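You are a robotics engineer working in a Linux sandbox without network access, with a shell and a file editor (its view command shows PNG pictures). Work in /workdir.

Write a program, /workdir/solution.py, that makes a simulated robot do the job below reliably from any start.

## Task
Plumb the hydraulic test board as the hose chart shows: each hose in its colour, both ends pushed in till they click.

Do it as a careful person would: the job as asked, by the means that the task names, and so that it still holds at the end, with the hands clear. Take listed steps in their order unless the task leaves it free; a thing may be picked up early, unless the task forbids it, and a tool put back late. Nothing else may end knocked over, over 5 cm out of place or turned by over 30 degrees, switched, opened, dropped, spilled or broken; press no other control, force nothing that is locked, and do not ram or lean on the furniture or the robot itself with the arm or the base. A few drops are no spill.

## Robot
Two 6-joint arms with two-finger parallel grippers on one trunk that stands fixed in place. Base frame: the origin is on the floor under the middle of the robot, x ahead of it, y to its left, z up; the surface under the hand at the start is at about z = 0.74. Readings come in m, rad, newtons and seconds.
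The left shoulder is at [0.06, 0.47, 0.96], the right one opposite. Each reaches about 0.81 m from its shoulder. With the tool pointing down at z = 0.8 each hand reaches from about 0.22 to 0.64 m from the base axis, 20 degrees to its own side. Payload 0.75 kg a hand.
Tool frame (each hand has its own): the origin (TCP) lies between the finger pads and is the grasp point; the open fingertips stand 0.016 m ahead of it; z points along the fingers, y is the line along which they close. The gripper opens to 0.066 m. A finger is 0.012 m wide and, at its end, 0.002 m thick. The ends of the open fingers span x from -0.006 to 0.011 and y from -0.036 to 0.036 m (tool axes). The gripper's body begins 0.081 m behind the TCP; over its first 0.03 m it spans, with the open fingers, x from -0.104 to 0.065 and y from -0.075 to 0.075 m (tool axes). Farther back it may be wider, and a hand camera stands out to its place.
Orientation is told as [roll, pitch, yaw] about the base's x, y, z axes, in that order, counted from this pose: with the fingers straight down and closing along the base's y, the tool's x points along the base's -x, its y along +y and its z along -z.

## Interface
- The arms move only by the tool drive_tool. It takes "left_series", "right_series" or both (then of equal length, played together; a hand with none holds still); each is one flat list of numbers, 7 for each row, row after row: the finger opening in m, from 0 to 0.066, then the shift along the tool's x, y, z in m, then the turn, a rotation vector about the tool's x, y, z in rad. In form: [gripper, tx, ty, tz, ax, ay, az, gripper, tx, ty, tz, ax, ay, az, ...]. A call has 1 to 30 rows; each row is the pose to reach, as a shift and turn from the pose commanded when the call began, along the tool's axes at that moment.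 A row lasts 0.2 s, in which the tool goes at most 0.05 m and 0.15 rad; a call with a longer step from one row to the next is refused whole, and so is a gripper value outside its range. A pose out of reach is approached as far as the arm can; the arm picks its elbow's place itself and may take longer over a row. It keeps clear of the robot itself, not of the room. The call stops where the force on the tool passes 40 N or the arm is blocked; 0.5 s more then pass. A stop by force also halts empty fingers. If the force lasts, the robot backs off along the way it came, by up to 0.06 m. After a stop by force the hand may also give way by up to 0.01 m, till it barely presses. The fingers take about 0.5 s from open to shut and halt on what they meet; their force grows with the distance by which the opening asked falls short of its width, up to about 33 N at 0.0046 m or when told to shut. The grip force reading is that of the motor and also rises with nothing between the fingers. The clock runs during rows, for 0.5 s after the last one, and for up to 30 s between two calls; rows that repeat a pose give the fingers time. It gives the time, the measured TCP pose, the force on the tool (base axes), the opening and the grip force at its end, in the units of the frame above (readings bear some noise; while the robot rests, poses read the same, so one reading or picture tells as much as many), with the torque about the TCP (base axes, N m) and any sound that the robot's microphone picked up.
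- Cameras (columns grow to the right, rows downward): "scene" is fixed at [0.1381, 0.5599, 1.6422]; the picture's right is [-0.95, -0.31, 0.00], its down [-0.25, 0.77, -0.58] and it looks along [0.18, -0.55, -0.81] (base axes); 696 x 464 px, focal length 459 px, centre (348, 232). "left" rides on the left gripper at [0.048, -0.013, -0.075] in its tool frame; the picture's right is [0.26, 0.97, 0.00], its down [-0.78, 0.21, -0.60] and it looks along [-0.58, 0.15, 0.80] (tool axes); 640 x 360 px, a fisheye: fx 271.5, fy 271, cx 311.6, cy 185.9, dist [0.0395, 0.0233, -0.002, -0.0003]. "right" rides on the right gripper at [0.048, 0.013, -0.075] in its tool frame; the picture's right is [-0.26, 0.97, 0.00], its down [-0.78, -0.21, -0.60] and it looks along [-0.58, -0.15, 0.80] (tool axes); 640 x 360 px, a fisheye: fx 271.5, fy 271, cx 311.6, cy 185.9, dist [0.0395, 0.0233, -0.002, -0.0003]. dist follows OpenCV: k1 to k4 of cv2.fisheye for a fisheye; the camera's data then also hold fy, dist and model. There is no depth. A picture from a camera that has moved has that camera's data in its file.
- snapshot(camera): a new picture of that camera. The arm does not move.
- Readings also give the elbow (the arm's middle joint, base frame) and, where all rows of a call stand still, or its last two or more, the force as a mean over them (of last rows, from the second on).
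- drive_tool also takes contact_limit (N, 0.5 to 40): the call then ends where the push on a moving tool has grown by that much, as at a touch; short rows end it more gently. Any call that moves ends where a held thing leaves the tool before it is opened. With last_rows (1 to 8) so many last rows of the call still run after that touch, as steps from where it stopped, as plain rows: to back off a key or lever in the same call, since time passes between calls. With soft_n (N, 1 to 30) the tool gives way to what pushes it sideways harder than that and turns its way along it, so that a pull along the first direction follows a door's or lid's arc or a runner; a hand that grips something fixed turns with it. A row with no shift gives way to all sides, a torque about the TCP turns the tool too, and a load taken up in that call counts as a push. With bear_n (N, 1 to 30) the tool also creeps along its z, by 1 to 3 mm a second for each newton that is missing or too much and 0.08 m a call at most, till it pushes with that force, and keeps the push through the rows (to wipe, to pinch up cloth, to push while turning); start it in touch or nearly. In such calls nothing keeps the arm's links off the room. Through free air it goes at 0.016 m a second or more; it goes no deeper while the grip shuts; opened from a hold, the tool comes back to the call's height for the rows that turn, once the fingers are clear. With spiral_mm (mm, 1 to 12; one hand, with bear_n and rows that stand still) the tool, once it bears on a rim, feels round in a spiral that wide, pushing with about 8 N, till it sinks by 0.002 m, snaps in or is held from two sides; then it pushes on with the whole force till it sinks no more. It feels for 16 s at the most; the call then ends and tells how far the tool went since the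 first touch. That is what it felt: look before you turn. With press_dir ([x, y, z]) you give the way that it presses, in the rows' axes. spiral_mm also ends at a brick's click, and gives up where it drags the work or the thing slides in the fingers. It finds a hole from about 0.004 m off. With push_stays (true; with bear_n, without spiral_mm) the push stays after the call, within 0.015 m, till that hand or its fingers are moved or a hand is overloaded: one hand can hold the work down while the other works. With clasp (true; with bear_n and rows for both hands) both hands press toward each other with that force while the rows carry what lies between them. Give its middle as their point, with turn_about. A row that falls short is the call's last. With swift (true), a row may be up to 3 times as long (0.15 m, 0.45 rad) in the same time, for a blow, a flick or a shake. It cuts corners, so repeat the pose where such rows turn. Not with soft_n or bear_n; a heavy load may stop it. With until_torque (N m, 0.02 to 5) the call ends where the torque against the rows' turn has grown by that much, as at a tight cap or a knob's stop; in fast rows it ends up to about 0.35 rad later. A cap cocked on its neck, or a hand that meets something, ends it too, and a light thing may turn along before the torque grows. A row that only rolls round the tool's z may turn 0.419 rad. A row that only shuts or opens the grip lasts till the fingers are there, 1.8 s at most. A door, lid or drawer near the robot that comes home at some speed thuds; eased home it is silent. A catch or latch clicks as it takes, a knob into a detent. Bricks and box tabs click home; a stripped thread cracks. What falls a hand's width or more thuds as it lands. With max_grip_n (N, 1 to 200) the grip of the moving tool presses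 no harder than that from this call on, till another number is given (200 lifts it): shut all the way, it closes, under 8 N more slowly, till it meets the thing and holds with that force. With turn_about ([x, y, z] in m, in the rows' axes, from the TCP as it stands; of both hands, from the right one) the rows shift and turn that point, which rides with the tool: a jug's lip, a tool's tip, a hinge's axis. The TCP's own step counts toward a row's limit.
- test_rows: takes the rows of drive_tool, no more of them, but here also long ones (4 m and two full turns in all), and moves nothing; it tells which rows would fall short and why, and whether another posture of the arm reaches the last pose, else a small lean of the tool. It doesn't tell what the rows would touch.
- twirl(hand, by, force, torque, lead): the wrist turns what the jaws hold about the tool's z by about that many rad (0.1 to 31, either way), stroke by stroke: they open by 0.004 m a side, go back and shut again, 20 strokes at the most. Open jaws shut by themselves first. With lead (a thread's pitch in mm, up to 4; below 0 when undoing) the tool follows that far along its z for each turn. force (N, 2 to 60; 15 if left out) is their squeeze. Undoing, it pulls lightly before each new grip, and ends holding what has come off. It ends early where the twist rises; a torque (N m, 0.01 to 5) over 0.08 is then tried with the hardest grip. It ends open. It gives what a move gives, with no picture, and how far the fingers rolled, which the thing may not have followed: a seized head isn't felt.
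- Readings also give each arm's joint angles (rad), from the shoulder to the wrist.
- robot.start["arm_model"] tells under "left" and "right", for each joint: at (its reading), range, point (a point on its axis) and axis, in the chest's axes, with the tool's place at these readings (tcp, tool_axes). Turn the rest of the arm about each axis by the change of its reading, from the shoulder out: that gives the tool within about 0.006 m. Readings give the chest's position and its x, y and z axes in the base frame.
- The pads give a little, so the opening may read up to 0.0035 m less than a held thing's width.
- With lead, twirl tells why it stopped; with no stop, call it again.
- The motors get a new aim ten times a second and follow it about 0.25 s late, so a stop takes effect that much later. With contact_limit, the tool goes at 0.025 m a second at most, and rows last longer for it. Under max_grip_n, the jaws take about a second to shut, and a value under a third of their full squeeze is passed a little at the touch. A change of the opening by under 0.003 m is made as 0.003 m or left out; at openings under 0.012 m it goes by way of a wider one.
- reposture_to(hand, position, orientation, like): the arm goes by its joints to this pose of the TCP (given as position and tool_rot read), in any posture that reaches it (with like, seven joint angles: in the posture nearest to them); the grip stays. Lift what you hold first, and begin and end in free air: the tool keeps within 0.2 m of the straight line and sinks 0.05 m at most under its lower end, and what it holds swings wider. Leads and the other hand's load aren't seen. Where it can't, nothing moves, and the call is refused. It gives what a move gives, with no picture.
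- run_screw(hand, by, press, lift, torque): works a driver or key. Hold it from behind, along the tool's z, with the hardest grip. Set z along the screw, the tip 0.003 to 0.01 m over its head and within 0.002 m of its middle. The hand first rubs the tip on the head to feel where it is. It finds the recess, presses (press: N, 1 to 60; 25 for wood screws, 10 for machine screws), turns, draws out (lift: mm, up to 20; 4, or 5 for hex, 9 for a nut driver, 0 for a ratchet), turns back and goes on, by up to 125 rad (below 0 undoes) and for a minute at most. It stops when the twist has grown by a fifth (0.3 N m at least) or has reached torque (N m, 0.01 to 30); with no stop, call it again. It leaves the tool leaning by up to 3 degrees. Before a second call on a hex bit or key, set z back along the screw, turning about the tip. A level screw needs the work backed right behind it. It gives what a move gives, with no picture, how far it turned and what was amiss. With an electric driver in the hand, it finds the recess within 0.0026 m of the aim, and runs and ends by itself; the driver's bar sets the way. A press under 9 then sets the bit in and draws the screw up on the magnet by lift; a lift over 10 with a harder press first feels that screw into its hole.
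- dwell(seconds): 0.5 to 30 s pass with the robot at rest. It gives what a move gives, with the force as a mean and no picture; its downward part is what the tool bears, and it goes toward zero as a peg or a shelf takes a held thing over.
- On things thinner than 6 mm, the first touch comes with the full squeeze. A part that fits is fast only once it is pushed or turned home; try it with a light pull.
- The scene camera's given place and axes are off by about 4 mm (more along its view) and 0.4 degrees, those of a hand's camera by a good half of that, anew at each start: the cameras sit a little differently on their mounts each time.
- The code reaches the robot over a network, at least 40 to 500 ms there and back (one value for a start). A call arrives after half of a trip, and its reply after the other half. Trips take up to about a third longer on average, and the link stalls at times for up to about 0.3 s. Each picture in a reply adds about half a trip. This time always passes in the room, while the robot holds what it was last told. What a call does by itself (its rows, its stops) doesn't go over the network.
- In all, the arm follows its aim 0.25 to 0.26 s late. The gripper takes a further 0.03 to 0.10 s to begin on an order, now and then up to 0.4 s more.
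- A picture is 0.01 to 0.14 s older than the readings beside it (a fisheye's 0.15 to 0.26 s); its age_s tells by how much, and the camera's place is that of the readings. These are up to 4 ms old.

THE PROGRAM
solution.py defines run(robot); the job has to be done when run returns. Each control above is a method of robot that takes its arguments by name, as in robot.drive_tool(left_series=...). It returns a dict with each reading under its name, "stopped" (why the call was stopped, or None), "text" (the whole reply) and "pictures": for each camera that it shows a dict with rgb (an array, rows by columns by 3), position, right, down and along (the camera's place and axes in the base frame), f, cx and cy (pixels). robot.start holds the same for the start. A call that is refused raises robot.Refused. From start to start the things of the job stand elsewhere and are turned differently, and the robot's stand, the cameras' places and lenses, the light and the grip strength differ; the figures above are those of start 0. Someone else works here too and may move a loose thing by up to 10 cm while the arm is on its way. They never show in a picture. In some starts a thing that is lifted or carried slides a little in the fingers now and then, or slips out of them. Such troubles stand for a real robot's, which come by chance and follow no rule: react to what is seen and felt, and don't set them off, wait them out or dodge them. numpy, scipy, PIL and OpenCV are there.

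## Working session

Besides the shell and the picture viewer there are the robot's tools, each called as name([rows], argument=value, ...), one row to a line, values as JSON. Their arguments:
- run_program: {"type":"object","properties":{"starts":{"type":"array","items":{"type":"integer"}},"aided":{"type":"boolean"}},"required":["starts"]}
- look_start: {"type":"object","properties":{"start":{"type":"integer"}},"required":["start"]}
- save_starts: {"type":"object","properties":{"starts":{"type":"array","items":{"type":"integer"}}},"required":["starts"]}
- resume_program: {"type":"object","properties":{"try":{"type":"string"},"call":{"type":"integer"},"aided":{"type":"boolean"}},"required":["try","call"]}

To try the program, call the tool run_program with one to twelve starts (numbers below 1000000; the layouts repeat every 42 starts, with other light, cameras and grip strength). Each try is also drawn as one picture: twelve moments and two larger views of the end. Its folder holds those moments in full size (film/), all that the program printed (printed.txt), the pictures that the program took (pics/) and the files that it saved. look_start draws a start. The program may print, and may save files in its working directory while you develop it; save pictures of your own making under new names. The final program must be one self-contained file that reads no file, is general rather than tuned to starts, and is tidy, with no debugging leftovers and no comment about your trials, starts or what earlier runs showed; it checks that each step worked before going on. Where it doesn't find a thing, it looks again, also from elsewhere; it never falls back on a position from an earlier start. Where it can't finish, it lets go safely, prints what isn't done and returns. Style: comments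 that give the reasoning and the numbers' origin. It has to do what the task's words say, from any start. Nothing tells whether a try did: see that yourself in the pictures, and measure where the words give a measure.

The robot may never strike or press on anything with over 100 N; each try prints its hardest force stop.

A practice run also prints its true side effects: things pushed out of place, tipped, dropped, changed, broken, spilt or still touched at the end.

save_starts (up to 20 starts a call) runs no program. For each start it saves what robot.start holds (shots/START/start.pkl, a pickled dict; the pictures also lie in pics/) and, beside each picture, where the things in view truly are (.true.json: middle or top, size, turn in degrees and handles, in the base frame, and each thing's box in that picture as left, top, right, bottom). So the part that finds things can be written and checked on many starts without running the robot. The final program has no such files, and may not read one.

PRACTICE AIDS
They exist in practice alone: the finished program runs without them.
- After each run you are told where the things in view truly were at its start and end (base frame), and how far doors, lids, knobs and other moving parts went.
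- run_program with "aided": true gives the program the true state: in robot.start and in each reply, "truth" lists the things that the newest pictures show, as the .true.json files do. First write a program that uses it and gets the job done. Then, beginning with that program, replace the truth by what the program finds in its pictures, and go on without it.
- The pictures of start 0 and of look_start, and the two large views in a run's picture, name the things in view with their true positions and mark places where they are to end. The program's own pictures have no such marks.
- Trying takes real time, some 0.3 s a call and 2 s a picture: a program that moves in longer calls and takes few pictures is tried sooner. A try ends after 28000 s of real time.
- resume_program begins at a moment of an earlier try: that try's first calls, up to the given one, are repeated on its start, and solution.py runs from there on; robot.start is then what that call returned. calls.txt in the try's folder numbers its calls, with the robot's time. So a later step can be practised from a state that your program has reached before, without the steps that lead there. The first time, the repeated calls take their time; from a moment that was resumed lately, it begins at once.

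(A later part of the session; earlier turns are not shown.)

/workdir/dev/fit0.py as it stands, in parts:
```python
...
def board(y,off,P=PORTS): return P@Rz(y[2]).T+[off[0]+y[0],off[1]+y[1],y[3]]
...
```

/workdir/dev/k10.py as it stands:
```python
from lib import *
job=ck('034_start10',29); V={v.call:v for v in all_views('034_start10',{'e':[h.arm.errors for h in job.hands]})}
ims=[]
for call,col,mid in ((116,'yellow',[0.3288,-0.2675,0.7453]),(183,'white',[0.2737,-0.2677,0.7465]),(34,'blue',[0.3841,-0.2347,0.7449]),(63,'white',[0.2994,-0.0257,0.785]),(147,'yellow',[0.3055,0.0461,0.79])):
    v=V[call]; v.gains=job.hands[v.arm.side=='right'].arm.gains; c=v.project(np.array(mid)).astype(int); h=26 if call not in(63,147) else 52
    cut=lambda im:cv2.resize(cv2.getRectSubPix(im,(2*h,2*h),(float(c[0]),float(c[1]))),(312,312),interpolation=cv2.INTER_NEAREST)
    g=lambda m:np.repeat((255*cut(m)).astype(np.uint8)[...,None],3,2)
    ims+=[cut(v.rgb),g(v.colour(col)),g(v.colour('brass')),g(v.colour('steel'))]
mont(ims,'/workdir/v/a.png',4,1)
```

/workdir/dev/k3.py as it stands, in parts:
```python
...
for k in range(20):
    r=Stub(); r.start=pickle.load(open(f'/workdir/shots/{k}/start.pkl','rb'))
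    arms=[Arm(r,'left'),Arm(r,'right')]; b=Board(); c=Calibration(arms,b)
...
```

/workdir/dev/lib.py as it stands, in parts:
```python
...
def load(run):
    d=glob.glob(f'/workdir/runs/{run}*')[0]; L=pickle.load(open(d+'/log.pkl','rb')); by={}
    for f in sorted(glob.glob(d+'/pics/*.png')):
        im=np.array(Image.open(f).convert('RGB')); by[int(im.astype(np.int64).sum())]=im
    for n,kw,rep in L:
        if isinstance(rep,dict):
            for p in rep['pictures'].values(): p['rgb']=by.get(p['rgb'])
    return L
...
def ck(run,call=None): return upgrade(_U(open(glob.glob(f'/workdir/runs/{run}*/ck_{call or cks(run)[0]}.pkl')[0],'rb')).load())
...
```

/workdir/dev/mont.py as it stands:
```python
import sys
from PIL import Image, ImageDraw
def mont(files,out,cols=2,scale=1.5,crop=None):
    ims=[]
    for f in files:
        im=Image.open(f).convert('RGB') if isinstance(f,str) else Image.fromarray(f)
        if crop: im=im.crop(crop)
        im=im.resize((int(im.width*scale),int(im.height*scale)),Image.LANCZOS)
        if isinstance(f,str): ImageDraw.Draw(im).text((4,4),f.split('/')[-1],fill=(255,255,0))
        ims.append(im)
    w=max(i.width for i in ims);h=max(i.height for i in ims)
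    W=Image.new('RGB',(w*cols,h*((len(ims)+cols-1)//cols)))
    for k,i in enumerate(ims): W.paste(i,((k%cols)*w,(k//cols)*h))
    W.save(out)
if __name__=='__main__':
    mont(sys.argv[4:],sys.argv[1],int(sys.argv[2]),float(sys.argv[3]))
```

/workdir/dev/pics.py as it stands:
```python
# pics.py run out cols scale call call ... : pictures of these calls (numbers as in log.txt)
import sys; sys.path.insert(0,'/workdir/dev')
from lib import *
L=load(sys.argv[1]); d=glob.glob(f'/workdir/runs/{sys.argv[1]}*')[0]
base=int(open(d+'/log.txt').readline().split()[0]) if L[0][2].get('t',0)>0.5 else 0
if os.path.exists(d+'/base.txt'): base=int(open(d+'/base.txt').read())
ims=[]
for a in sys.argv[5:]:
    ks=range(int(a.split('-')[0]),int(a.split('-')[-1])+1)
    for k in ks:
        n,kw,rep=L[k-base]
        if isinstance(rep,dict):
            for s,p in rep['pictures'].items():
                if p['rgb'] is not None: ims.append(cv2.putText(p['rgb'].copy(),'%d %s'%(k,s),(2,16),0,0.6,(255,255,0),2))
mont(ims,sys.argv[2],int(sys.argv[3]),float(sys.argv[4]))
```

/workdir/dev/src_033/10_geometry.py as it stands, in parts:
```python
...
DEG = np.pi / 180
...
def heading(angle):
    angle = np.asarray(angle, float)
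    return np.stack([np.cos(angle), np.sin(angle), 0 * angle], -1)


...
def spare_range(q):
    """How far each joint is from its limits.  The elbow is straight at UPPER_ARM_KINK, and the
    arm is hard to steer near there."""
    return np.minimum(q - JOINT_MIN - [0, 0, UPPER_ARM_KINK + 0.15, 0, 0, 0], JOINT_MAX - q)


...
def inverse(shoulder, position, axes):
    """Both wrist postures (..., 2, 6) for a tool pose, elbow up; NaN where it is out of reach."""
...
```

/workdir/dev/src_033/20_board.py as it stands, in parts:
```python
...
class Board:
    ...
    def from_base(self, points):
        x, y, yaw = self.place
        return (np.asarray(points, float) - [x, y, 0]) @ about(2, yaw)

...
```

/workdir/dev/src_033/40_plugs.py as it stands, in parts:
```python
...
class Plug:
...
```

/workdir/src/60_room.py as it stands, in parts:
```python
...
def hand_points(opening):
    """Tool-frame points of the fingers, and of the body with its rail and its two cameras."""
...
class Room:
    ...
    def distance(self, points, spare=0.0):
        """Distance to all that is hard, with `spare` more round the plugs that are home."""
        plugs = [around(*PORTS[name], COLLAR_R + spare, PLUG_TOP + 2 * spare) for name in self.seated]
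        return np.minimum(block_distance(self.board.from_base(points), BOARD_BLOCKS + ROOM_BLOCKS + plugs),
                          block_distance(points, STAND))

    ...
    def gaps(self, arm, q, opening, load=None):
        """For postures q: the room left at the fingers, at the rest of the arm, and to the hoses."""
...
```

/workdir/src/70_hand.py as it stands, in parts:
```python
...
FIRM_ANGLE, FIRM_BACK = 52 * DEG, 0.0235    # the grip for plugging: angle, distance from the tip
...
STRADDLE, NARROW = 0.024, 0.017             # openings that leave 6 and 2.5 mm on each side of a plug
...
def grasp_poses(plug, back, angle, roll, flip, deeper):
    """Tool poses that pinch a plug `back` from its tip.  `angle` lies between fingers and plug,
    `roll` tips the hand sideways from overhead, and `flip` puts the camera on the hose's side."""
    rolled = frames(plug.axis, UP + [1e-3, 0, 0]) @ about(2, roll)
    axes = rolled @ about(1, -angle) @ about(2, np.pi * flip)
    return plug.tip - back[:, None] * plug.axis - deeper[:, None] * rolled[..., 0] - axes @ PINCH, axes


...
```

```bash
cd /workdir; sed -n '/^272 /,/^430 /p' runs/034_start17/log.txt | cut -c1-230 | head -60; python3 dev/pics.py 034_start17 v/a.png 3 0.8 273-281
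```

```text
272 636s   ck
272 636s == plug yellow boom base anchor 1
274 642s  loose end? ['mid [0.4466 0.2392 0.7571] az 82 dip -3 s 0.72[true [ -1.6   3.8 -11.1] dip 0]', 'mid [0.4453 0.2349 0.7738] az 82 dip 7 s 0.66[true [ -0.3   8.1 -27.8] dip 0]', 'mid [0.4443 0.2313 0.7894] az 81 dip 31 s 0.
278 654s   close look mid [0.4476 0.2427 0.7453] az 82 dip -2 s 0.72 [true [-2.6  0.3  0.7] dip 0]
280 659s   above mid [0.4476 0.2423 0.7458] az 82 dip -1 s 0.75 now 0.79 LOOSE [24. 90.  0.  0.  4.] 0.0240 [-0.56  0.67  1.64  0.05  0.85  1.12]
283 664s   picked mid [0.4477 0.2424 0.7457] az 82 dip -1 s 0.77 [true [-2.7  0.6  0.3] dip 0] miss [ 0.1  0.5 -1.3] theta 89.1 back 24.1 n 3.1 y 1.0 w 0.0118
288 671s   laid mid [0.424  0.2294 0.7461] az 84 dip -0 s 1.00 [-0.6   0.63  1.71  0.02  0.81  1.06]
288 671s   ck
288 671s == plug yellow boom base anchor 1
293 685s   close look mid [0.4259 0.2438 0.7452] az 92 dip -3 s 0.73 [true [-1.9  0.2  0.8] dip 0]
295 691s   above mid [0.426  0.2436 0.7454] az 92 dip -1 s 0.76 now 0.78 LOOSE [24. 90.  0.  0.  4.] 0.0240 [-0.58  0.64  1.72  0.05  0.82  0.92]
298 696s   picked mid [0.4262 0.2435 0.7455] az 92 dip 0 s 0.76 [true [-2.2  0.5  0.5] dip 0] miss [ 0.4  0.3 -1.7] theta 88.6 back 23.8 n 2.8 y 1.0 w 0.0122
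303 703s   laid mid [0.467  0.2203 0.7461] az 72 dip -0 s 1.00 [-0.57  0.73  1.51  0.03  0.91  1.29]
303 703s   ck
303 703s == plug yellow boom base anchor 1
307 715s   close look mid [0.4751 0.237  0.7463] az 70 dip -3 s 0.71 [true [-2.1  0.   0.7] dip 0]
309 720s   above mid [0.4752 0.2369 0.7464] az 70 dip -2 s 0.75 now 0.80 LOOSE [24. 90.  0.  0.  4.] 0.0240 [-0.54  0.73  1.52  0.06  0.91  1.34]
312 724s   picked mid [0.4753 0.2369 0.7465] az 70 dip -1 s 0.77 [true [-2.3  0.1  0.5] dip 0] miss [ 0.7  0.3 -0.7] theta 89.3 back 24.2 n 3.5 y 1.1 w 0.0106
317 732s   laid mid [0.3801 0.2293 0.7461] az 96 dip -0 s 1.00 [-0.66  0.56  1.87  0.01  0.73  0.79]
317 732s   ck
317 732s == plug yellow boom base anchor 1
322 746s   close look mid [0.3813 0.2364 0.746 ] az 117 dip -3 s 0.74 [true [-2.3  0.6  1. ] dip 0]
324 752s   above mid [0.3813 0.2364 0.7459] az 117 dip -1 s 0.77 now 0.79 LOOSE [24. 90.  0.  0.  4.] 0.0240 [-0.65  0.57  1.84  0.03  0.77  0.43]
327 757s   picked mid [0.3814 0.2364 0.746 ] az 117 dip 0 s 0.78 [true [-2.4  0.6  1. ] dip 0] miss [ 0.  -0.4 -0.9] theta 88.5 back 22.9 n 3.4 y 0.5 w 0.0115
332 765s   laid mid [0.3801 0.2293 0.7461] az 96 dip -0 s 1.00 [-0.66  0.56  1.86  0.03  0.74  0.78]
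332 765s   ck
332 765s == plug yellow boom base anchor 1
337 778s   close look mid [0.3806 0.2353 0.7455] az 117 dip -1 s 0.73 [true [-2.6  0.7  0.5] dip 1]
339 784s   above mid [0.3808 0.2351 0.7458] az 117 dip 1 s 0.76 now 0.79 LOOSE [24. 90.  0.  0.  4.] 0.0240 [-0.64  0.56  1.87  0.02  0.74  0.45]
342 789s   picked mid [0.3809 0.235  0.7458] az 117 dip 1 s 0.78 [true [-2.9  1.   0.2] dip 1] miss [-0.5  1.  -0.7] theta 89.3 back 24.4 n 3.5 y 0.4 w 0.0118
347 797s   laid mid [0.3801 0.2293 0.7461] az 96 dip -0 s 1.00 [-0.66  0.56  1.87  0.01  0.73  0.79]
347 797s   ck
347 797s == plug yellow boom base anchor 1
352 810s   close look mid [0.3792 0.2351 0.7457] az 117 dip -1 s 0.73 [true [-2.2 -0.1  1.3] dip 1]
354 817s   above mid [0.3793 0.235  0.7457] az 116 dip 0 s 0.76 now 0.79 LOOSE [24. 90.  0.  0.  4.] 0.0240 [-0.65  0.56  1.87  0.01  0.73  0.45]
357 822s   picked mid [0.3794 0.2351 0.7458] az 116 dip 1 s 0.78 [true [-2.4 -0.1  1.2] dip 1] miss [ 0.8 -0.4 -1. ] theta 88.8 back 22.8 n 3.2 y 1.0 w 0.0118
362 829s   laid mid [0.3801 0.2293 0.7461] az 96 dip -0 s 1.00 [-0.66  0.56  1.87  0.02  0.73  0.79]
362 829s   ck
362 829s == plug yellow boom base anchor 1
367 843s   close look mid [0.38   0.2358 0.7452] az 117 dip -1 s 0.72 [true [-2.   0.2  0.8] dip 1]
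369 849s   above mid [0.3801 0.2355 0.7453] az 117 dip 1 s 0.76 now 0.80 LOOSE [24. 90.  0.  0.  4.] 0.0240 [-0.64  0.56  1.87  0.01  0.73  0.44]
372 854s   picked mid [0.3802 0.2354 0.7455] az 118 dip 1 s 0.78 [true [-2.2  0.6  0.5] dip 1] miss [-0.4  0.5 -1.5] theta 89.6 back 24.0 n 2.8 y 0.6 w 0.0118
377 862s   laid mid [0.3801 0.2293 0.7461] az 96 dip -0 s 1.00 [-0.66  0.55  1.87  0.01  0.72  0.8 ]
377 862s   ck
377 862s == plug yellow boom base anchor 1
379 867s  loose end? ['mid [0.38   0.2349 0.7467] az 116 dip -9 s 0.70[true [-3.   1.1 -0.7] dip 1]', 'mid [0.3861 0.2308 0.759 ] az 118 dip 1 s 0.66[true [ -9.1   5.2 -13. ] dip 1]', 'mid [0.5344 0.0134 0.788 ] az -84 dip 19 s 0.
383 878s   close look mid [0.3796 0.2353 0.7459] az 117 dip -2 s 0.72 [true [-2.6  0.7  0.1] dip 1]
385 884s   above mid [0.3796 0.2352 0.7461] az 117 dip -1 s 0.75 now 0.78 LOOSE [24. 90.  0.  0.  4.] 0.0240 [-0.65  0.57  1.86  0.02  0.75  0.43]
388 889s   picked mid [0.3797 0.2352 0.7461] az 117 dip 0 s 0.77 [true [-2.7  0.8 -0.1] dip 1] miss [ 0.6  0.7 -0.7] theta 88.7 back 23.6 n 3.5 y 1.3 w 0.0118
393 896s   laid mid [0.3801 0.2293 0.7461] az 96 dip -0 s 1.00 [-0.66  0.56  1.86  0.02  0.74  0.78]
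393 896s   ck
393 896s == plug yellow boom base anchor 1
398 911s   close look mid [0.3793 0.2345 0.7461] az 117 dip -2 s 0.71 [true [-2.3  0.5 -0.1] dip 1]
400 917s   above mid [0.3793 0.2344 0.746 ] az 117 dip 0 s 0.77 now 0.79 LOOSE [24. 90.  0.  0.  4.] 0.0240 [-0.65  0.56  1.86  0.02  0.74  0.44]
403 922s   picked mid [0.3794 0.2344 0.746 ] az 117 dip 1 s 0.79 [true [-2.4  0.6 -0. ] dip 1] miss [ 0.3 -0.2 -0.9] theta 88.6 back 23.0 n 3.6 y 0.6 w 0.0118
408 929s   laid mid [0.3801 0.2293 0.7461] az 96 dip -0 s 1.00 [-0.66  0.56  1.86  0.03  0.74  0.78]
408 929s   ck
408 929s == plug yellow boom base anchor 1
413 943s   close look mid [0.3797 0.2355 0.7456] az 118 dip 0 s 0.72 [true [-2.7  0.5  0.4] dip 1]
415 949s   above mid [0.3798 0.2355 0.7457] az 118 dip -0 s 0.75 now 0.77 firm [24. 57.  0.  0.  0.] 0.0240 [-0.74  0.88  1.34  0.19  1.47  0.28]
```

View /workdir/v/a.png

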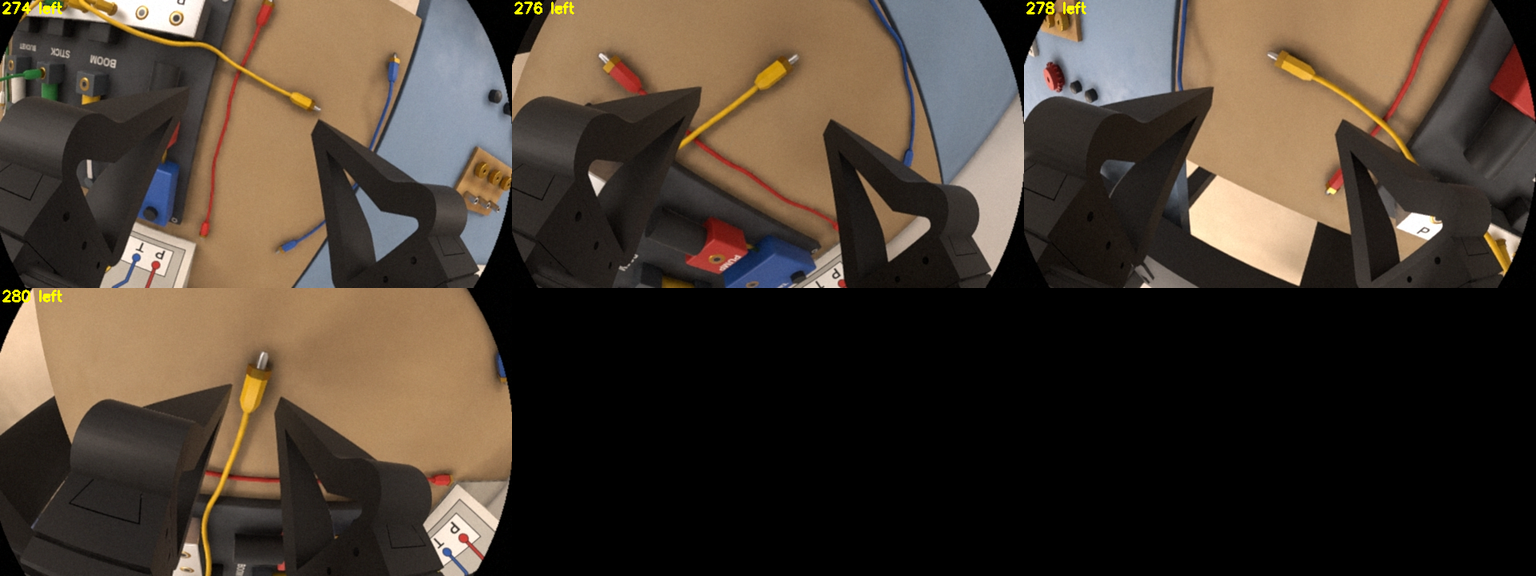

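```bash
cd /workdir; cat > dev/m1.py <<'E'
from lib import *
job=ck('034_start17',272); h=job.hands[0]; room=job.room; arm=h.arm; room.trailing=None
print(room.seated, job.board.place)
for mid,az in (([0.4476,0.2427,0.7458],82),([0.4259,0.2438,0.7455],92),([0.38,0.2353,0.7455],117)):
    ax=heading(az*DEG); plug=Plug(np.array(mid)+0.018*ax,ax)
    for ang in (52,57,63):
        for roll in (-30,-15,0,15,30):
            p,R=grasp_poses(plug,np.array([FIRM_BACK]),np.array([ang*DEG]),np.array([roll*DEG]),np.array([0]),np.array([0.002]))
            q=inverse(arm.shoulder,p,R)[0,0]
            f,b,ho=room.gaps(arm,q,STRADDLE)
            W=p[0]+hand_points(STRADDLE)[1]@R[0].T; d=room.distance(W,0.004); i=d.argmin()
            print(mid,az,ang,roll,'spare %.2f'%spare_range(q).min(),'f %.4f b %.4f h %.3f'%(f,b,ho),hand_points(STRADDLE)[1][i],job.board.from_base(W[i]).round(3))
E
cd dev; python3 m1.py
```

```text
{'3': 'green', 'stick base': 'green', '2': 'yellow', 'boom rod': 'yellow', '1': 'yellow'} [ 0.4025 -0.0365  0.0016]
[0.4476, 0.2427, 0.7458] 82 52 -30 spare 0.40 f -0.0077 b -0.0207 h 0.076 [-0.099 -0.021 -0.095] [-0.005  0.134  0.755]
[0.4476, 0.2427, 0.7458] 82 52 -15 spare 0.37 f -0.0051 b -0.0175 h 0.065 [-0.099 -0.021 -0.095] [-0.002  0.134  0.762]
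[0.4476, 0.2427, 0.7458] 82 52 0 spare 0.29 f -0.0017 b -0.0115 h 0.054 [-0.099 -0.021 -0.095] [0.004 0.133 0.769]
[0.4476, 0.2427, 0.7458] 82 52 15 spare 0.16 f -0.0051 b -0.0059 h 0.043 [-0.099 -0.021 -0.095] [0.01  0.132 0.773]
[0.4476, 0.2427, 0.7458] 82 52 30 spare -0.05 f -0.0077 b -0.0086 h 0.036 [-0.099  0.021 -0.095] [0.054 0.126 0.755]
[0.4476, 0.2427, 0.7458] 82 57 -30 spare 0.45 f -0.0074 b -0.0141 h 0.081 [-0.099 -0.021 -0.095] [-0.011  0.138  0.766]
[0.4476, 0.2427, 0.7458] 82 57 -15 spare 0.42 f -0.0048 b -0.0056 h 0.077 [-0.099 -0.021 -0.095] [-0.004  0.137  0.774]
[0.4476, 0.2427, 0.7458] 82 57 0 spare 0.34 f -0.0014 b 0.0011 h 0.069 [-0.099 -0.021 -0.095] [0.004 0.136 0.781]
[0.4476, 0.2427, 0.7458] 82 57 15 spare 0.20 f -0.0048 b -0.0036 h 0.058 [-0.099  0.021 -0.095] [0.054 0.129 0.774]
[0.4476, 0.2427, 0.7458] 82 57 30 spare -0.00 f -0.0074 b -0.0108 h 0.049 [-0.099  0.021 -0.095] [0.06  0.128 0.766]
[0.4476, 0.2427, 0.7458] 82 63 -30 spare 0.51 f -0.0071 b -0.0014 h 0.088 [-0.099 -0.021 -0.095] [-0.017  0.144  0.779]
[0.4476, 0.2427, 0.7458] 82 63 -15 spare 0.48 f -0.0044 b 0.0086 h 0.084 [-0.099 -0.021 -0.095] [-0.007  0.142  0.789]
[0.4476, 0.2427, 0.7458] 82 63 0 spare 0.39 f -0.0010 b 0.0157 h 0.081 [-0.099 -0.021 -0.095] [0.005 0.14  0.796]
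[0.4476, 0.2427, 0.7458] 82 63 15 spare 0.25 f -0.0044 b 0.0105 h 0.076 [-0.099  0.021 -0.095] [0.058 0.133 0.789]
[0.4476, 0.2427, 0.7458] 82 63 30 spare 0.05 f -0.0071 b 0.0005 h 0.070 [-0.099  0.021 -0.095] [0.068 0.131 0.778]
[0.4259, 0.2438, 0.7455] 92 52 -30 spare 0.37 f -0.0080 b -0.0166 h 0.071 [-0.099 -0.021 -0.095] [-0.001  0.129  0.755]
[0.4259, 0.2438, 0.7455] 92 52 -15 spare 0.35 f -0.0054 b -0.0133 h 0.062 [-0.099 -0.021 -0.095] [0.003 0.129 0.762]
[0.4259, 0.2438, 0.7455] 92 52 0 spare 0.29 f -0.0020 b -0.0081 h 0.058 [-0.099 -0.021 -0.095] [0.008 0.129 0.768]
[0.4259, 0.2438, 0.7455] 92 52 15 spare 0.17 f -0.0054 b -0.0100 h 0.055 [-0.099  0.021 -0.095] [0.055 0.131 0.762]
[0.4259, 0.2438, 0.7455] 92 52 30 spare -0.00 f -0.0080 b -0.0121 h 0.052 [-0.099  0.021 -0.095] [0.058 0.131 0.755]
[0.4259, 0.2438, 0.7455] 92 57 -30 spare 0.43 f -0.0077 b -0.0144 h 0.079 [-0.099 -0.021 -0.095] [-0.007  0.131  0.766]
[0.4259, 0.2438, 0.7455] 92 57 -15 spare 0.41 f -0.0051 b -0.0059 h 0.077 [-0.099 -0.021 -0.095] [-0.001  0.132  0.774]
[0.4259, 0.2438, 0.7455] 92 57 0 spare 0.34 f -0.0017 b 0.0008 h 0.074 [-0.099 -0.021 -0.095] [0.008 0.132 0.781]
[0.4259, 0.2438, 0.7455] 92 57 15 spare 0.22 f -0.0051 b -0.0039 h 0.070 [-0.099  0.021 -0.095] [0.058 0.134 0.774]
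[0.4259, 0.2438, 0.7455] 92 57 30 spare 0.05 f -0.0077 b -0.0092 h 0.069 [-0.099  0.021 -0.095] [0.065 0.134 0.765]
[0.4259, 0.2438, 0.7455] 92 63 -30 spare 0.49 f -0.0074 b -0.0017 h 0.085 [-0.099 -0.021 -0.095] [-0.014  0.136  0.778]
[0.4259, 0.2438, 0.7455] 92 63 -15 spare 0.47 f -0.0047 b 0.0083 h 0.084 [-0.099 -0.021 -0.095] [-0.005  0.136  0.788]
[0.4259, 0.2438, 0.7455] 92 63 0 spare 0.40 f -0.0013 b 0.0154 h 0.083 [-0.099 -0.021 -0.095] [0.008 0.137 0.795]
[0.4259, 0.2438, 0.7455] 92 63 15 spare 0.28 f -0.0047 b 0.0102 h 0.082 [-0.099  0.021 -0.095] [0.062 0.138 0.788]
[0.4259, 0.2438, 0.7455] 92 63 30 spare 0.11 f -0.0074 b 0.0002 h 0.081 [-0.099  0.021 -0.095] [0.072 0.139 0.778]
[0.38, 0.2353, 0.7455] 117 52 -30 spare 0.29 f -0.0080 b -0.0022 h 0.038 [-0.099  0.021 -0.095] [0.052 0.141 0.776]
[0.38, 0.2353, 0.7455] 117 52 -15 spare 0.30 f -0.0054 b 0.0012 h 0.044 [-0.099  0.021 -0.095] [0.059 0.144 0.773]
[0.38, 0.2353, 0.7455] 117 52 0 spare 0.27 f -0.0020 b -0.0010 h 0.056 [-0.099  0.    -0.095] [0.046 0.138 0.768]
[0.38, 0.2353, 0.7455] 117 52 15 spare 0.21 f -0.0054 b -0.0058 h 0.072 [-0.11   0.021 -0.117] [0.082 0.131 0.772]
[0.38, 0.2353, 0.7455] 117 52 30 spare 0.11 f -0.0080 b -0.0037 h 0.081 [-0.11   0.    -0.117] [0.071 0.125 0.774]
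[0.38, 0.2353, 0.7455] 117 57 -30 spare 0.35 f -0.0077 b -0.0031 h 0.056 [-0.099 -0.021 -0.095] [0.013 0.124 0.766]
[0.38, 0.2353, 0.7455] 117 57 -15 spare 0.37 f -0.0051 b 0.0026 h 0.061 [-0.099 -0.021 -0.095] [0.019 0.127 0.774]
[0.38, 0.2353, 0.7455] 117 57 0 spare 0.34 f -0.0017 b 0.0027 h 0.072 [-0.099  0.    -0.095] [0.045 0.14  0.781]
[0.38, 0.2353, 0.7455] 117 57 15 spare 0.27 f -0.0051 b 0.0020 h 0.083 [-0.099  0.    -0.095] [0.053 0.144 0.78 ]
[0.38, 0.2353, 0.7455] 117 57 30 spare 0.17 f -0.0077 b -0.0019 h 0.087 [-0.11   0.021 -0.117] [0.092 0.14  0.776]
[0.38, 0.2353, 0.7455] 117 63 -30 spare 0.42 f -0.0074 b -0.0017 h 0.073 [-0.099 -0.021 -0.095] [0.004 0.125 0.778]
[0.38, 0.2353, 0.7455] 117 63 -15 spare 0.44 f -0.0047 b 0.0083 h 0.078 [-0.099 -0.021 -0.095] [0.013 0.129 0.788]
[0.38, 0.2353, 0.7455] 117 63 0 spare 0.41 f -0.0013 b 0.0174 h 0.083 [-0.099 -0.021 -0.095] [0.024 0.135 0.795]
[0.38, 0.2353, 0.7455] 117 63 15 spare 0.34 f -0.0047 b 0.0172 h 0.090 [-0.099  0.    -0.095] [0.054 0.15  0.794]
[0.38, 0.2353, 0.7455] 117 63 30 spare 0.24 f -0.0074 b 0.0108 h 0.096 [-0.11   0.021 -0.117] [0.097 0.149 0.791]
```

```bash
cd /workdir; bash dev/brief.sh 034_start10 | cut -c1-600; grep "near ends" runs/034_start10/log.txt | cut -c1-330 | head -40; cd dev; python3 k10.py
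```

```text
 <14 left [ 1.4 -0.3  0.1 -1.5  0.3  2.7 -2.   1.8  3.4 -0.4 -0.1  0. ] [0.3048 0.0666 0.0156] [0.974 1.003 1.022]> <28 right [-3.  -1.1  0.8  9.8 -2.6 -1.9 -1.2  2.6  3.4 -0.4  0.1 -0. ] [0.3065 0.0712 0.0142] [0.979 1.    1.022]> <29 [0.27 0.36 0.75 0.54 0.69 0.64 0.7  0.99 0.73 0.66 0.82 0.89 1.38 0.67]>
35 89s passes [('white', 'left'), ('blue', 'right'), ('yellow', 'right')]:
35 89s give white left: pick[dip1 s0.86 th70.8 b27.1 n4.3 w12.3] laid
55 128s receive white right: cl? pick[dip1 s0.57 th89.4 b23.2 n4.6 w12.3] laid
75 177s give blue right: pick[dip4 s0.60 th89.1 b23.4 n3.3 w12.3] laid
93 215s receive blue left: pick[dip8 s0.58 th69.2 b22.6 n3.9 w12.3] laid
114 262s give yellow right: L pick[dip-1 s0.72 th52.5 b23.2 n2.9 w12.3] laid
138 337s receive yellow left: cl? <147 on board 0 0 ['mid [0.3055 0.0461 0.7973] az -119 dip 59 s 0.38']> <149 on board 0 0.1000 ['mid [0.4359 0.1068 0.7411] az -158 dip 53 s 0.55', 'mid [0.4097 0.1189 0.788 ] az -176 dip> cl? <155 on board 0 0 ['mid [0.3232 0.2438 0.7974] az -12 dip -4 s 0.34', 'mid [0.3075 0.0439 0.8017] az -54 dip 78 s 0> <157 on board 0 0.1000 ['mid [0.4182 0.1175 0.7966] az -16 dip -20 s 0.50', 'mid [0.438  0.1156 0.7878] az -17 dip > <159 on board 0 -0.1000 ['mid [0.3019 0.0519 0.764 ] az 64 dip 39 s 0.69', 'mid [0.3005 0.0579 0.7466] az 63 dip 38> pick[dip14 s0.60 th69.
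184 435s passes [('white', 'left')]:
184 435s give white left: L cl? L L cl? L L cl? L cl? L cl?
232 548s receive white right: <236 on board 0 0 ['mid [0.6088 0.15   0.802 ] az -102 dip 21 s 0.53', 'mid [0.6326 0.1563 0.7895] az -101 dip 22 s> cl? <242 on board 0 0 ['mid [ 0.4625 -0.0459  0.8054] az 29 dip -25 s 0.49', 'mid [ 0.4712 -0.0543  0.7916] az 35 dip -> <244 on board 0 0.1000 ['mid [0.3155 0.0316 0.7906] az 94 dip 11 s 0.50', 'mid [ 0.3119 -0.0031  0.8027] az 108 dip> <246 on board 0 -0.1000 ['mid [ 0.3157 -0.0003  0.7942] az -96 dip -28 s 0.53', 'mid [0.3113 0.0736 0.8058] az -105> cl? <254 on board 0 0 ['mid [0.6045 0.1487 0.8043] az -103 dip 17 s 0.53', 'mid [0.6365 0.1569 0.7
273 638s passes [('white', 'left')]:
273 638s give white left: L cl? L cl? L cl? L cl? L cl?
320 753s receive white right: <324 on board 0 0 ['mid [0.6112 0.151  0.7996] az -100 dip 17 s 0.54', 'mid [0.6337 0.1567 0.7884] az -102 dip 19 s> cl? <330 on board 0 0 ['mid [ 0.4579 -0.0412  0.8098] az 12 dip -7 s 0.51', 'mid [0.6368 0.1469 0.7683] az -26 dip 33 s> <332 on board 0 0.1000 ['mid [0.3153 0.029  0.7931] az 93 dip 26 s 0.51', 'mid [0.3106 0.0137 0.8017] az -132 dip 5> <334 on board 0 -0.1000 ['mid [0.3158 0.0022 0.8021] az -93 dip -22 s 0.45', 'mid [0.3112 0.1377 0.8009] az -109 di> <336 on board 0.1000 0 ['mid [0.3242 0.1669 0.797 ] az 102 dip 8 s 0.50', 'mid [0.3189 0.1728 0.78
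337 788s plug green 3 : pick[dip1 s0.82 th52.2 b24.7 n0.6 w12.3] az-75 t(1.7,4.1,0.5) t(1.0,-0.5,-0.6) t(2.8,-0.0,-2.3) SNAP push(-10.4)
360 833s plug green stick base @3: ? pick[dip-2 s0.68 th72.2 b25.0 n-4.8 w10.5] laid
379 871s plug green stick base @3: MOVED ? pick[dip12 s0.68 th53.2 b25.6 n1.7 w11.9] az-100 t(0.0,9.7,-0.4) t(1.3,-0.1,-4.2) SNAP push(-10.4)
409 935s plug yellow 2 : pick[dip-2 s0.77 th52.3 b24.2 n2.0 w12.3] az-30 t(1.9,-5.9,0.5) t(1.6,-0.1,-2.1) SNAP push(-9.9)
432 982s plug yellow boom rod @2: <432 TROUBLE 6.3074 3> ? STOP@447 pick[dip25 s0.69 th57.9 b46.2 n8.7 w2.1] laid
  File "solution.py", line 1754, in run
    step()
    ~~~~^^
  File "solution.py", line 1728, in work
    self.plumb_all()
    ~~~~~~~~~~~~~~^^
  File "solution.py", line 1733, in plumb_all
    self.plumb(hand)
    ~~~~~~~~~~^^^^^^
  File "solution.py", line 1716, in plumb
    self.connect(hand, *row)
    ~~~~~~~~~~~~^^^^^^^^^^^^
  File "solution.py", line 1688, in connect
    hand.plug_in(name, self.board.port(anchor), TETHERED)
    ~~~~~~~~~~~~^^^^^^^^^^^^^^^^^^^^^^^^^^^^^^^^^^^^^^^^^
  File "solution.py", line 1472, in plug_in
    self.shift(0.015 * UP, pace=0.005, rest=0, learn=False)
    ~~~~~~~~~~^^^^^^^^^^^^^^^^^^^^^^^^^^^^^^^^^^^^^^^^^^^^^
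  File "solution.py", line 1053, in shift
    return self.arm.move(self.arm.posture(position + by, axes), pace=pace, **more)
           ~~~~~~~~~~~~~^^^^^^^^^^^^^^^^^^^^^^^^^^^^^^^^^^^^^^^^^^^^^^^^^^^^^^^^^^
  File "solution.py", line 724, in move
    done = self.send(np.r_[aims, np.tile(aims[-1], (rest, 1))])
  File "solution.py", line 709, in send
    reply = self.note(self.call("drive_tool", **{f"{self.side}_series": numbers(rows)}))
                      ~~~~~~~~~^^^^^^^^^^^^^^^^^^^^^^^^^^^^^^^^^^^^^^^^^^^^^^^^^^^^^^^^
  File "solution.py", line 594, in call
    reply = getattr(self.robot, control)(**arguments)
  File "solution.py", line 1790, in call
    try: rep = getattr(s.r, name)(**kw)
               ~~~~~~~~~~~~~~~~~~^^^^^^
    return self._answer()
           ~~~~~~~~~~~~^^
Refused: row 1 steps farther than a row can; nothing moved

  File "solution.py", line 1754, in run
    step()
    ~~~~^^
  File "solution.py", line 1742, in finish
    hand.set_down()
    ~~~~~~~~~~~~~^^
  File "solution.py", line 1348, in set_down
    self.arm.move(path[clear.sum() - 1], pace=0.02)
    ~~~~~~~~~~~~~^^^^^^^^^^^^^^^^^^^^^^^^^^^^^^^^^^
  File "solution.py", line 724, in move
    done = self.send(np.r_[aims, np.tile(aims[-1], (rest, 1))])
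  File "solution.py", line 709, in send
    reply = self.note(self.call("drive_tool", **{f"{self.side}_series": numbers(rows)}))
                      ~~~~~~~~~^^^^^^^^^^^^^^^^^^^^^^^^^^^^^^^^^^^^^^^^^^^^^^^^^^^^^^^^
  File "solution.py", line 594, in call
    reply = getattr(self.robot, control)(**arguments)
  File "solution.py", line 1790, in call
    try: rep = getattr(s.r, name)(**kw)
               ~~~~~~~~~~~~~~~~~~^^^^^^
    return self._answer()
           ~~~~~~~~~~~~^^
Refused: row 1 steps farther than a row can; nothing moved

453 1027s plug yellow boom rod @2: pick[dip3 s0.59 th51.7 b25.6 n3.9 w11.9] az-75 slide-4.0 t(-80.4,0.9,8.8) <467 Traceback (most recent call last):> <467 Traceback (most recent call last):> <467 END> <467 real 2136 cpu 58>
31 81s  near ends blue []
31 81s  near ends green ['mid [0.324  0.3625 0.7462] az -175 dip 1 s 0.76']
31 81s  near ends red ['mid [0.2505 0.2782 0.7462] az -176 dip -0 s 0.76']
31 81s  near ends white ['mid [0.2593 0.3967 0.7464] az 180 dip -0 s 0.79']
31 81s  near ends yellow ['mid [0.2621 0.3127 0.7466] az -174 dip 0 s 0.73', 'mid [0.4284 0.33   0.746 ] az 2 dip 0 s 0.32']
34 86s  near ends blue ['mid [ 0.3841 -0.2347  0.7449] az 179 dip 1 s 0.63']
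34 86s  near ends green ['mid [ 0.2704 -0.1398  0.7459] az -180 dip -0 s 0.75']
34 86s  near ends red []
34 86s  near ends white ['mid [ 0.2633 -0.1791  0.7462] az 178 dip 1 s 0.75', 'mid [ 0.3892 -0.3232  0.7459] az -176 dip -0 s 0.52', 'mid [ 0.3331 -0.3232  0.7461] az -5 dip 0 s 0.43', 'mid [ 0.4096 -0.326   0.7463] az -21 dip 1 s 0.38', 'mid [ 0.3137 -0.2661  0.7458] az -11 dip -1 s 0.30']
34 86s  near ends yellow ['mid [ 0.3262 -0.2678  0.7439] az -175 dip 1 s 0.67']
37 91s  near ends white ['mid [0.2593 0.3968 0.746 ] az 180 dip 0 s 0.78']
77 180s  near ends blue ['mid [ 0.384  -0.2345  0.7448] az 178 dip 1 s 0.64']
116 265s  near ends yellow ['mid [ 0.3288 -0.2675  0.7453] az 6 dip -0 s 0.43']
180 426s  near ends blue ['mid [0.2705 0.4306 0.7455] az -179 dip -0 s 0.76']
180 426s  near ends green ['mid [0.3265 0.3623 0.7463] az -166 dip 1 s 0.77']
180 426s  near ends red ['mid [0.2511 0.2781 0.7464] az 180 dip 0 s 0.76']
180 426s  near ends white []
180 426s  near ends yellow ['mid [0.2718 0.3908 0.7463] az 173 dip 0 s 0.73', 'mid [0.263  0.3127 0.7471] az 174 dip 1 s 0.71', 'mid [0.3783 0.4593 0.7464] az 48 dip 0 s 0.57', 'mid [0.3682 0.4506 0.7474] az 42 dip 1 s 0.55']
183 432s  near ends blue []
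183 432s  near ends green ['mid [ 0.2711 -0.1394  0.7459] az -169 dip -0 s 0.76']
183 432s  near ends red []
183 432s  near ends white ['mid [ 0.2654 -0.178   0.7461] az -169 dip 0 s 0.74', 'mid [ 0.2737 -0.2677  0.7465] az -152 dip 0 s 0.56', 'mid [ 0.39   -0.3227  0.7459] az -178 dip -0 s 0.52', 'mid [ 0.3305 -0.3234  0.7462] az -6 dip 0 s 0.42', 'mid [ 0.4112 -0.3254  0.7463] az -18 dip 0 s 0.40']
183 432s  near ends yellow []
186 437s  near ends white []
195 460s  near ends white []
206 486s  near ends white []
216 508s  near ends white []
225 532s  near ends white []
269 629s  near ends blue ['mid [0.2702 0.4308 0.7455] az -179 dip -0 s 0.76']
269 629s  near ends green ['mid [0.3262 0.3624 0.7464] az -166 dip 1 s 0.77']
269 629s  near ends red ['mid [0.251  0.2784 0.7463] az -180 dip 0 s 0.76']
269 629s  near ends white []
269 629s  near ends yellow ['mid [0.2717 0.391  0.7467] az 172 dip 1 s 0.73', 'mid [0.2626 0.313  0.7466] az 174 dip 1 s 0.71', 'mid [0.3804 0.4608 0.7458] az 46 dip -0 s 0.55', 'mid [0.3689 0.4516 0.7457] az 43 dip -2 s 0.53', 'mid [0.3455 0.4367 0.7468] az -156 dip 1 s 0.50']
272 634s  near ends blue []
272 634s  near ends green ['mid [ 0.2711 -0.1394  0.7459] az -169 dip 0 s 0.76']
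272 634s  near ends red []
272 634s  near ends white ['mid [ 0.2653 -0.1779  0.7464] az -169 dip 0 s 0.76', 'mid [ 0.2734 -0.2678  0.7465] az -153 dip -0 s 0.57', 'mid [ 0.391  -0.3226  0.7462] az -177 dip 0 s 0.52', 'mid [ 0.3309 -0.323   0.7461] az -5 dip 0 s 0.42', 'mid [ 0.4121 -0.3255  0.7462] az -19 dip 1 s 0.40', 'mid [ 0.2546 -0.3172  0.7458] az 0
272 634s  near ends yellow []
275 640s  near ends white []
284 664s  near ends white ['mid [0.1884 0.3812 0.7458] az 102 dip -0 s 0.51', 'mid [0.1896 0.3506 0.7458] az -94 dip 0 s 0.48', 'mid [0.171  0.3977 0.7458] az 164 dip -0 s 0.47', 'mid [0.168  0.4314 0.7461] az -91 dip 0 s 0.39', 'mid [0.1881 0.4294 0.7463] az 97 dip -0 s 0.34']
```

View /workdir/v/a.png

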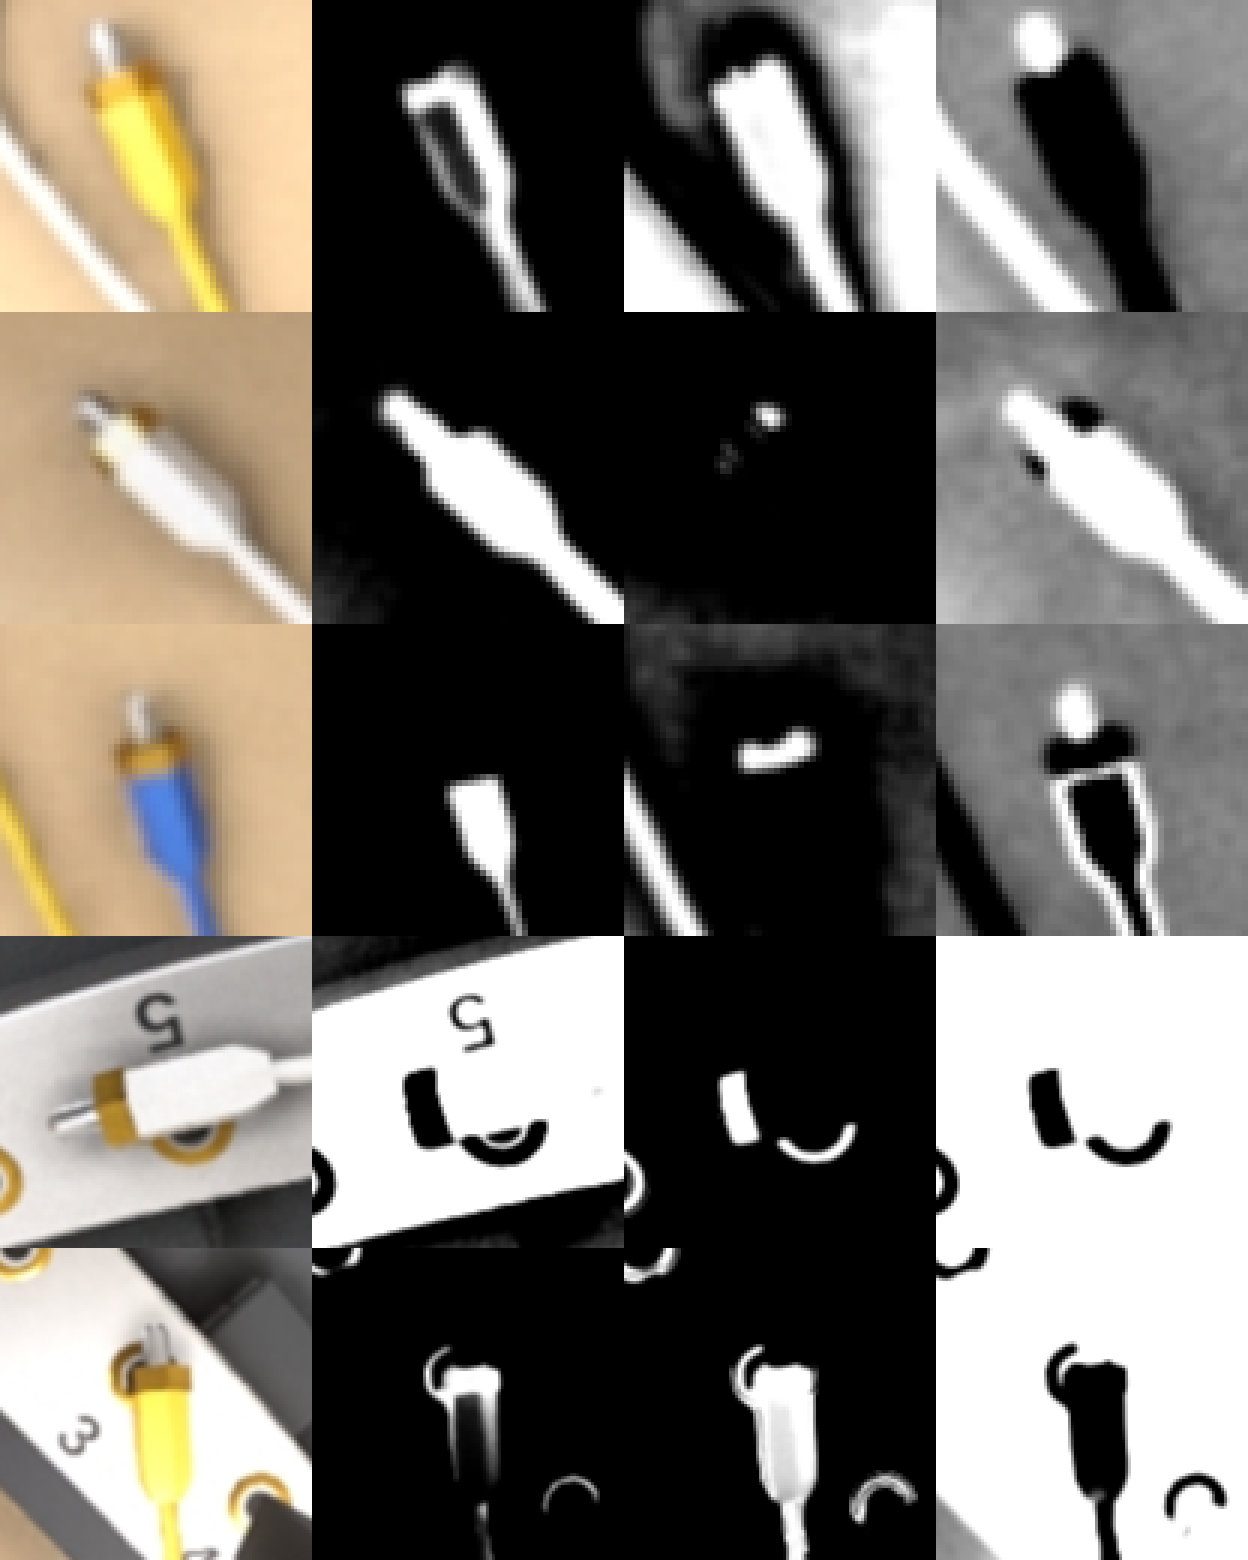

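```bash
cd /workdir; cat > dev/m2.py <<'E'
from lib import *
ims=[]
for k in range(20):
    s=pickle.load(open(f'/workdir/shots/{k}/start.pkl','rb'))
    for side in('left','right'):
        im=np.asarray(s['pictures'][side]['rgb']); ims.append(cv2.putText(im.copy(),'%d %s'%(k,side[0]),(2,40),0,1.4,(255,255,0),3))
        c=im[40:320,120:520].reshape(-1,3); print(k,side[0],'mean %.0f p90 %.0f clip %.3f'%(c.mean(),np.percentile(c.max(1),90),(c.max(1)>=254).mean()),end=' | ')
    print()
mont(ims,'/workdir/v/a.png',6,0.42)
E
cd dev; python3 m2.py
```

```text
0 l mean 112 p90 197 clip 0.000 | 0 r mean 132 p90 236 clip 0.065 | 
1 l mean 109 p90 194 clip 0.001 | 1 r mean 104 p90 177 clip 0.000 | 
2 l mean 87 p90 160 clip 0.000 | 2 r mean 98 p90 185 clip 0.000 | 
3 l mean 83 p90 160 clip 0.000 | 3 r mean 91 p90 168 clip 0.000 | 
4 l mean 108 p90 188 clip 0.000 | 4 r mean 126 p90 223 clip 0.049 | 
5 l mean 115 p90 212 clip 0.009 | 5 r mean 144 p90 240 clip 0.068 | 
6 l mean 106 p90 211 clip 0.028 | 6 r mean 117 p90 213 clip 0.012 | 
7 l mean 110 p90 212 clip 0.013 | 7 r mean 98 p90 188 clip 0.000 | 
8 l mean 80 p90 160 clip 0.000 | 8 r mean 86 p90 160 clip 0.000 | 
9 l mean 106 p90 195 clip 0.001 | 9 r mean 102 p90 194 clip 0.000 | 
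10 l mean 116 p90 205 clip 0.003 | 10 r mean 132 p90 242 clip 0.059 | 
11 l mean 120 p90 218 clip 0.010 | 11 r mean 112 p90 209 clip 0.000 | 
12 l mean 95 p90 183 clip 0.000 | 12 r mean 112 p90 209 clip 0.001 | 
13 l mean 94 p90 171 clip 0.000 | 13 r mean 113 p90 211 clip 0.006 | 
14 l mean 93 p90 184 clip 0.000 | 14 r mean 97 p90 172 clip 0.000 | 
15 l mean 113 p90 208 clip 0.008 | 15 r mean 100 p90 178 clip 0.000 | 
16 l mean 123 p90 234 clip 0.030 | 16 r mean 112 p90 210 clip 0.000 | 
17 l mean 89 p90 173 clip 0.000 | 17 r mean 105 p90 188 clip 0.000 | 
18 l mean 111 p90 200 clip 0.000 | 18 r mean 111 p90 195 clip 0.000 | 
19 l mean 106 p90 206 clip 0.014 | 19 r mean 98 p90 177 clip 0.000 | 
```

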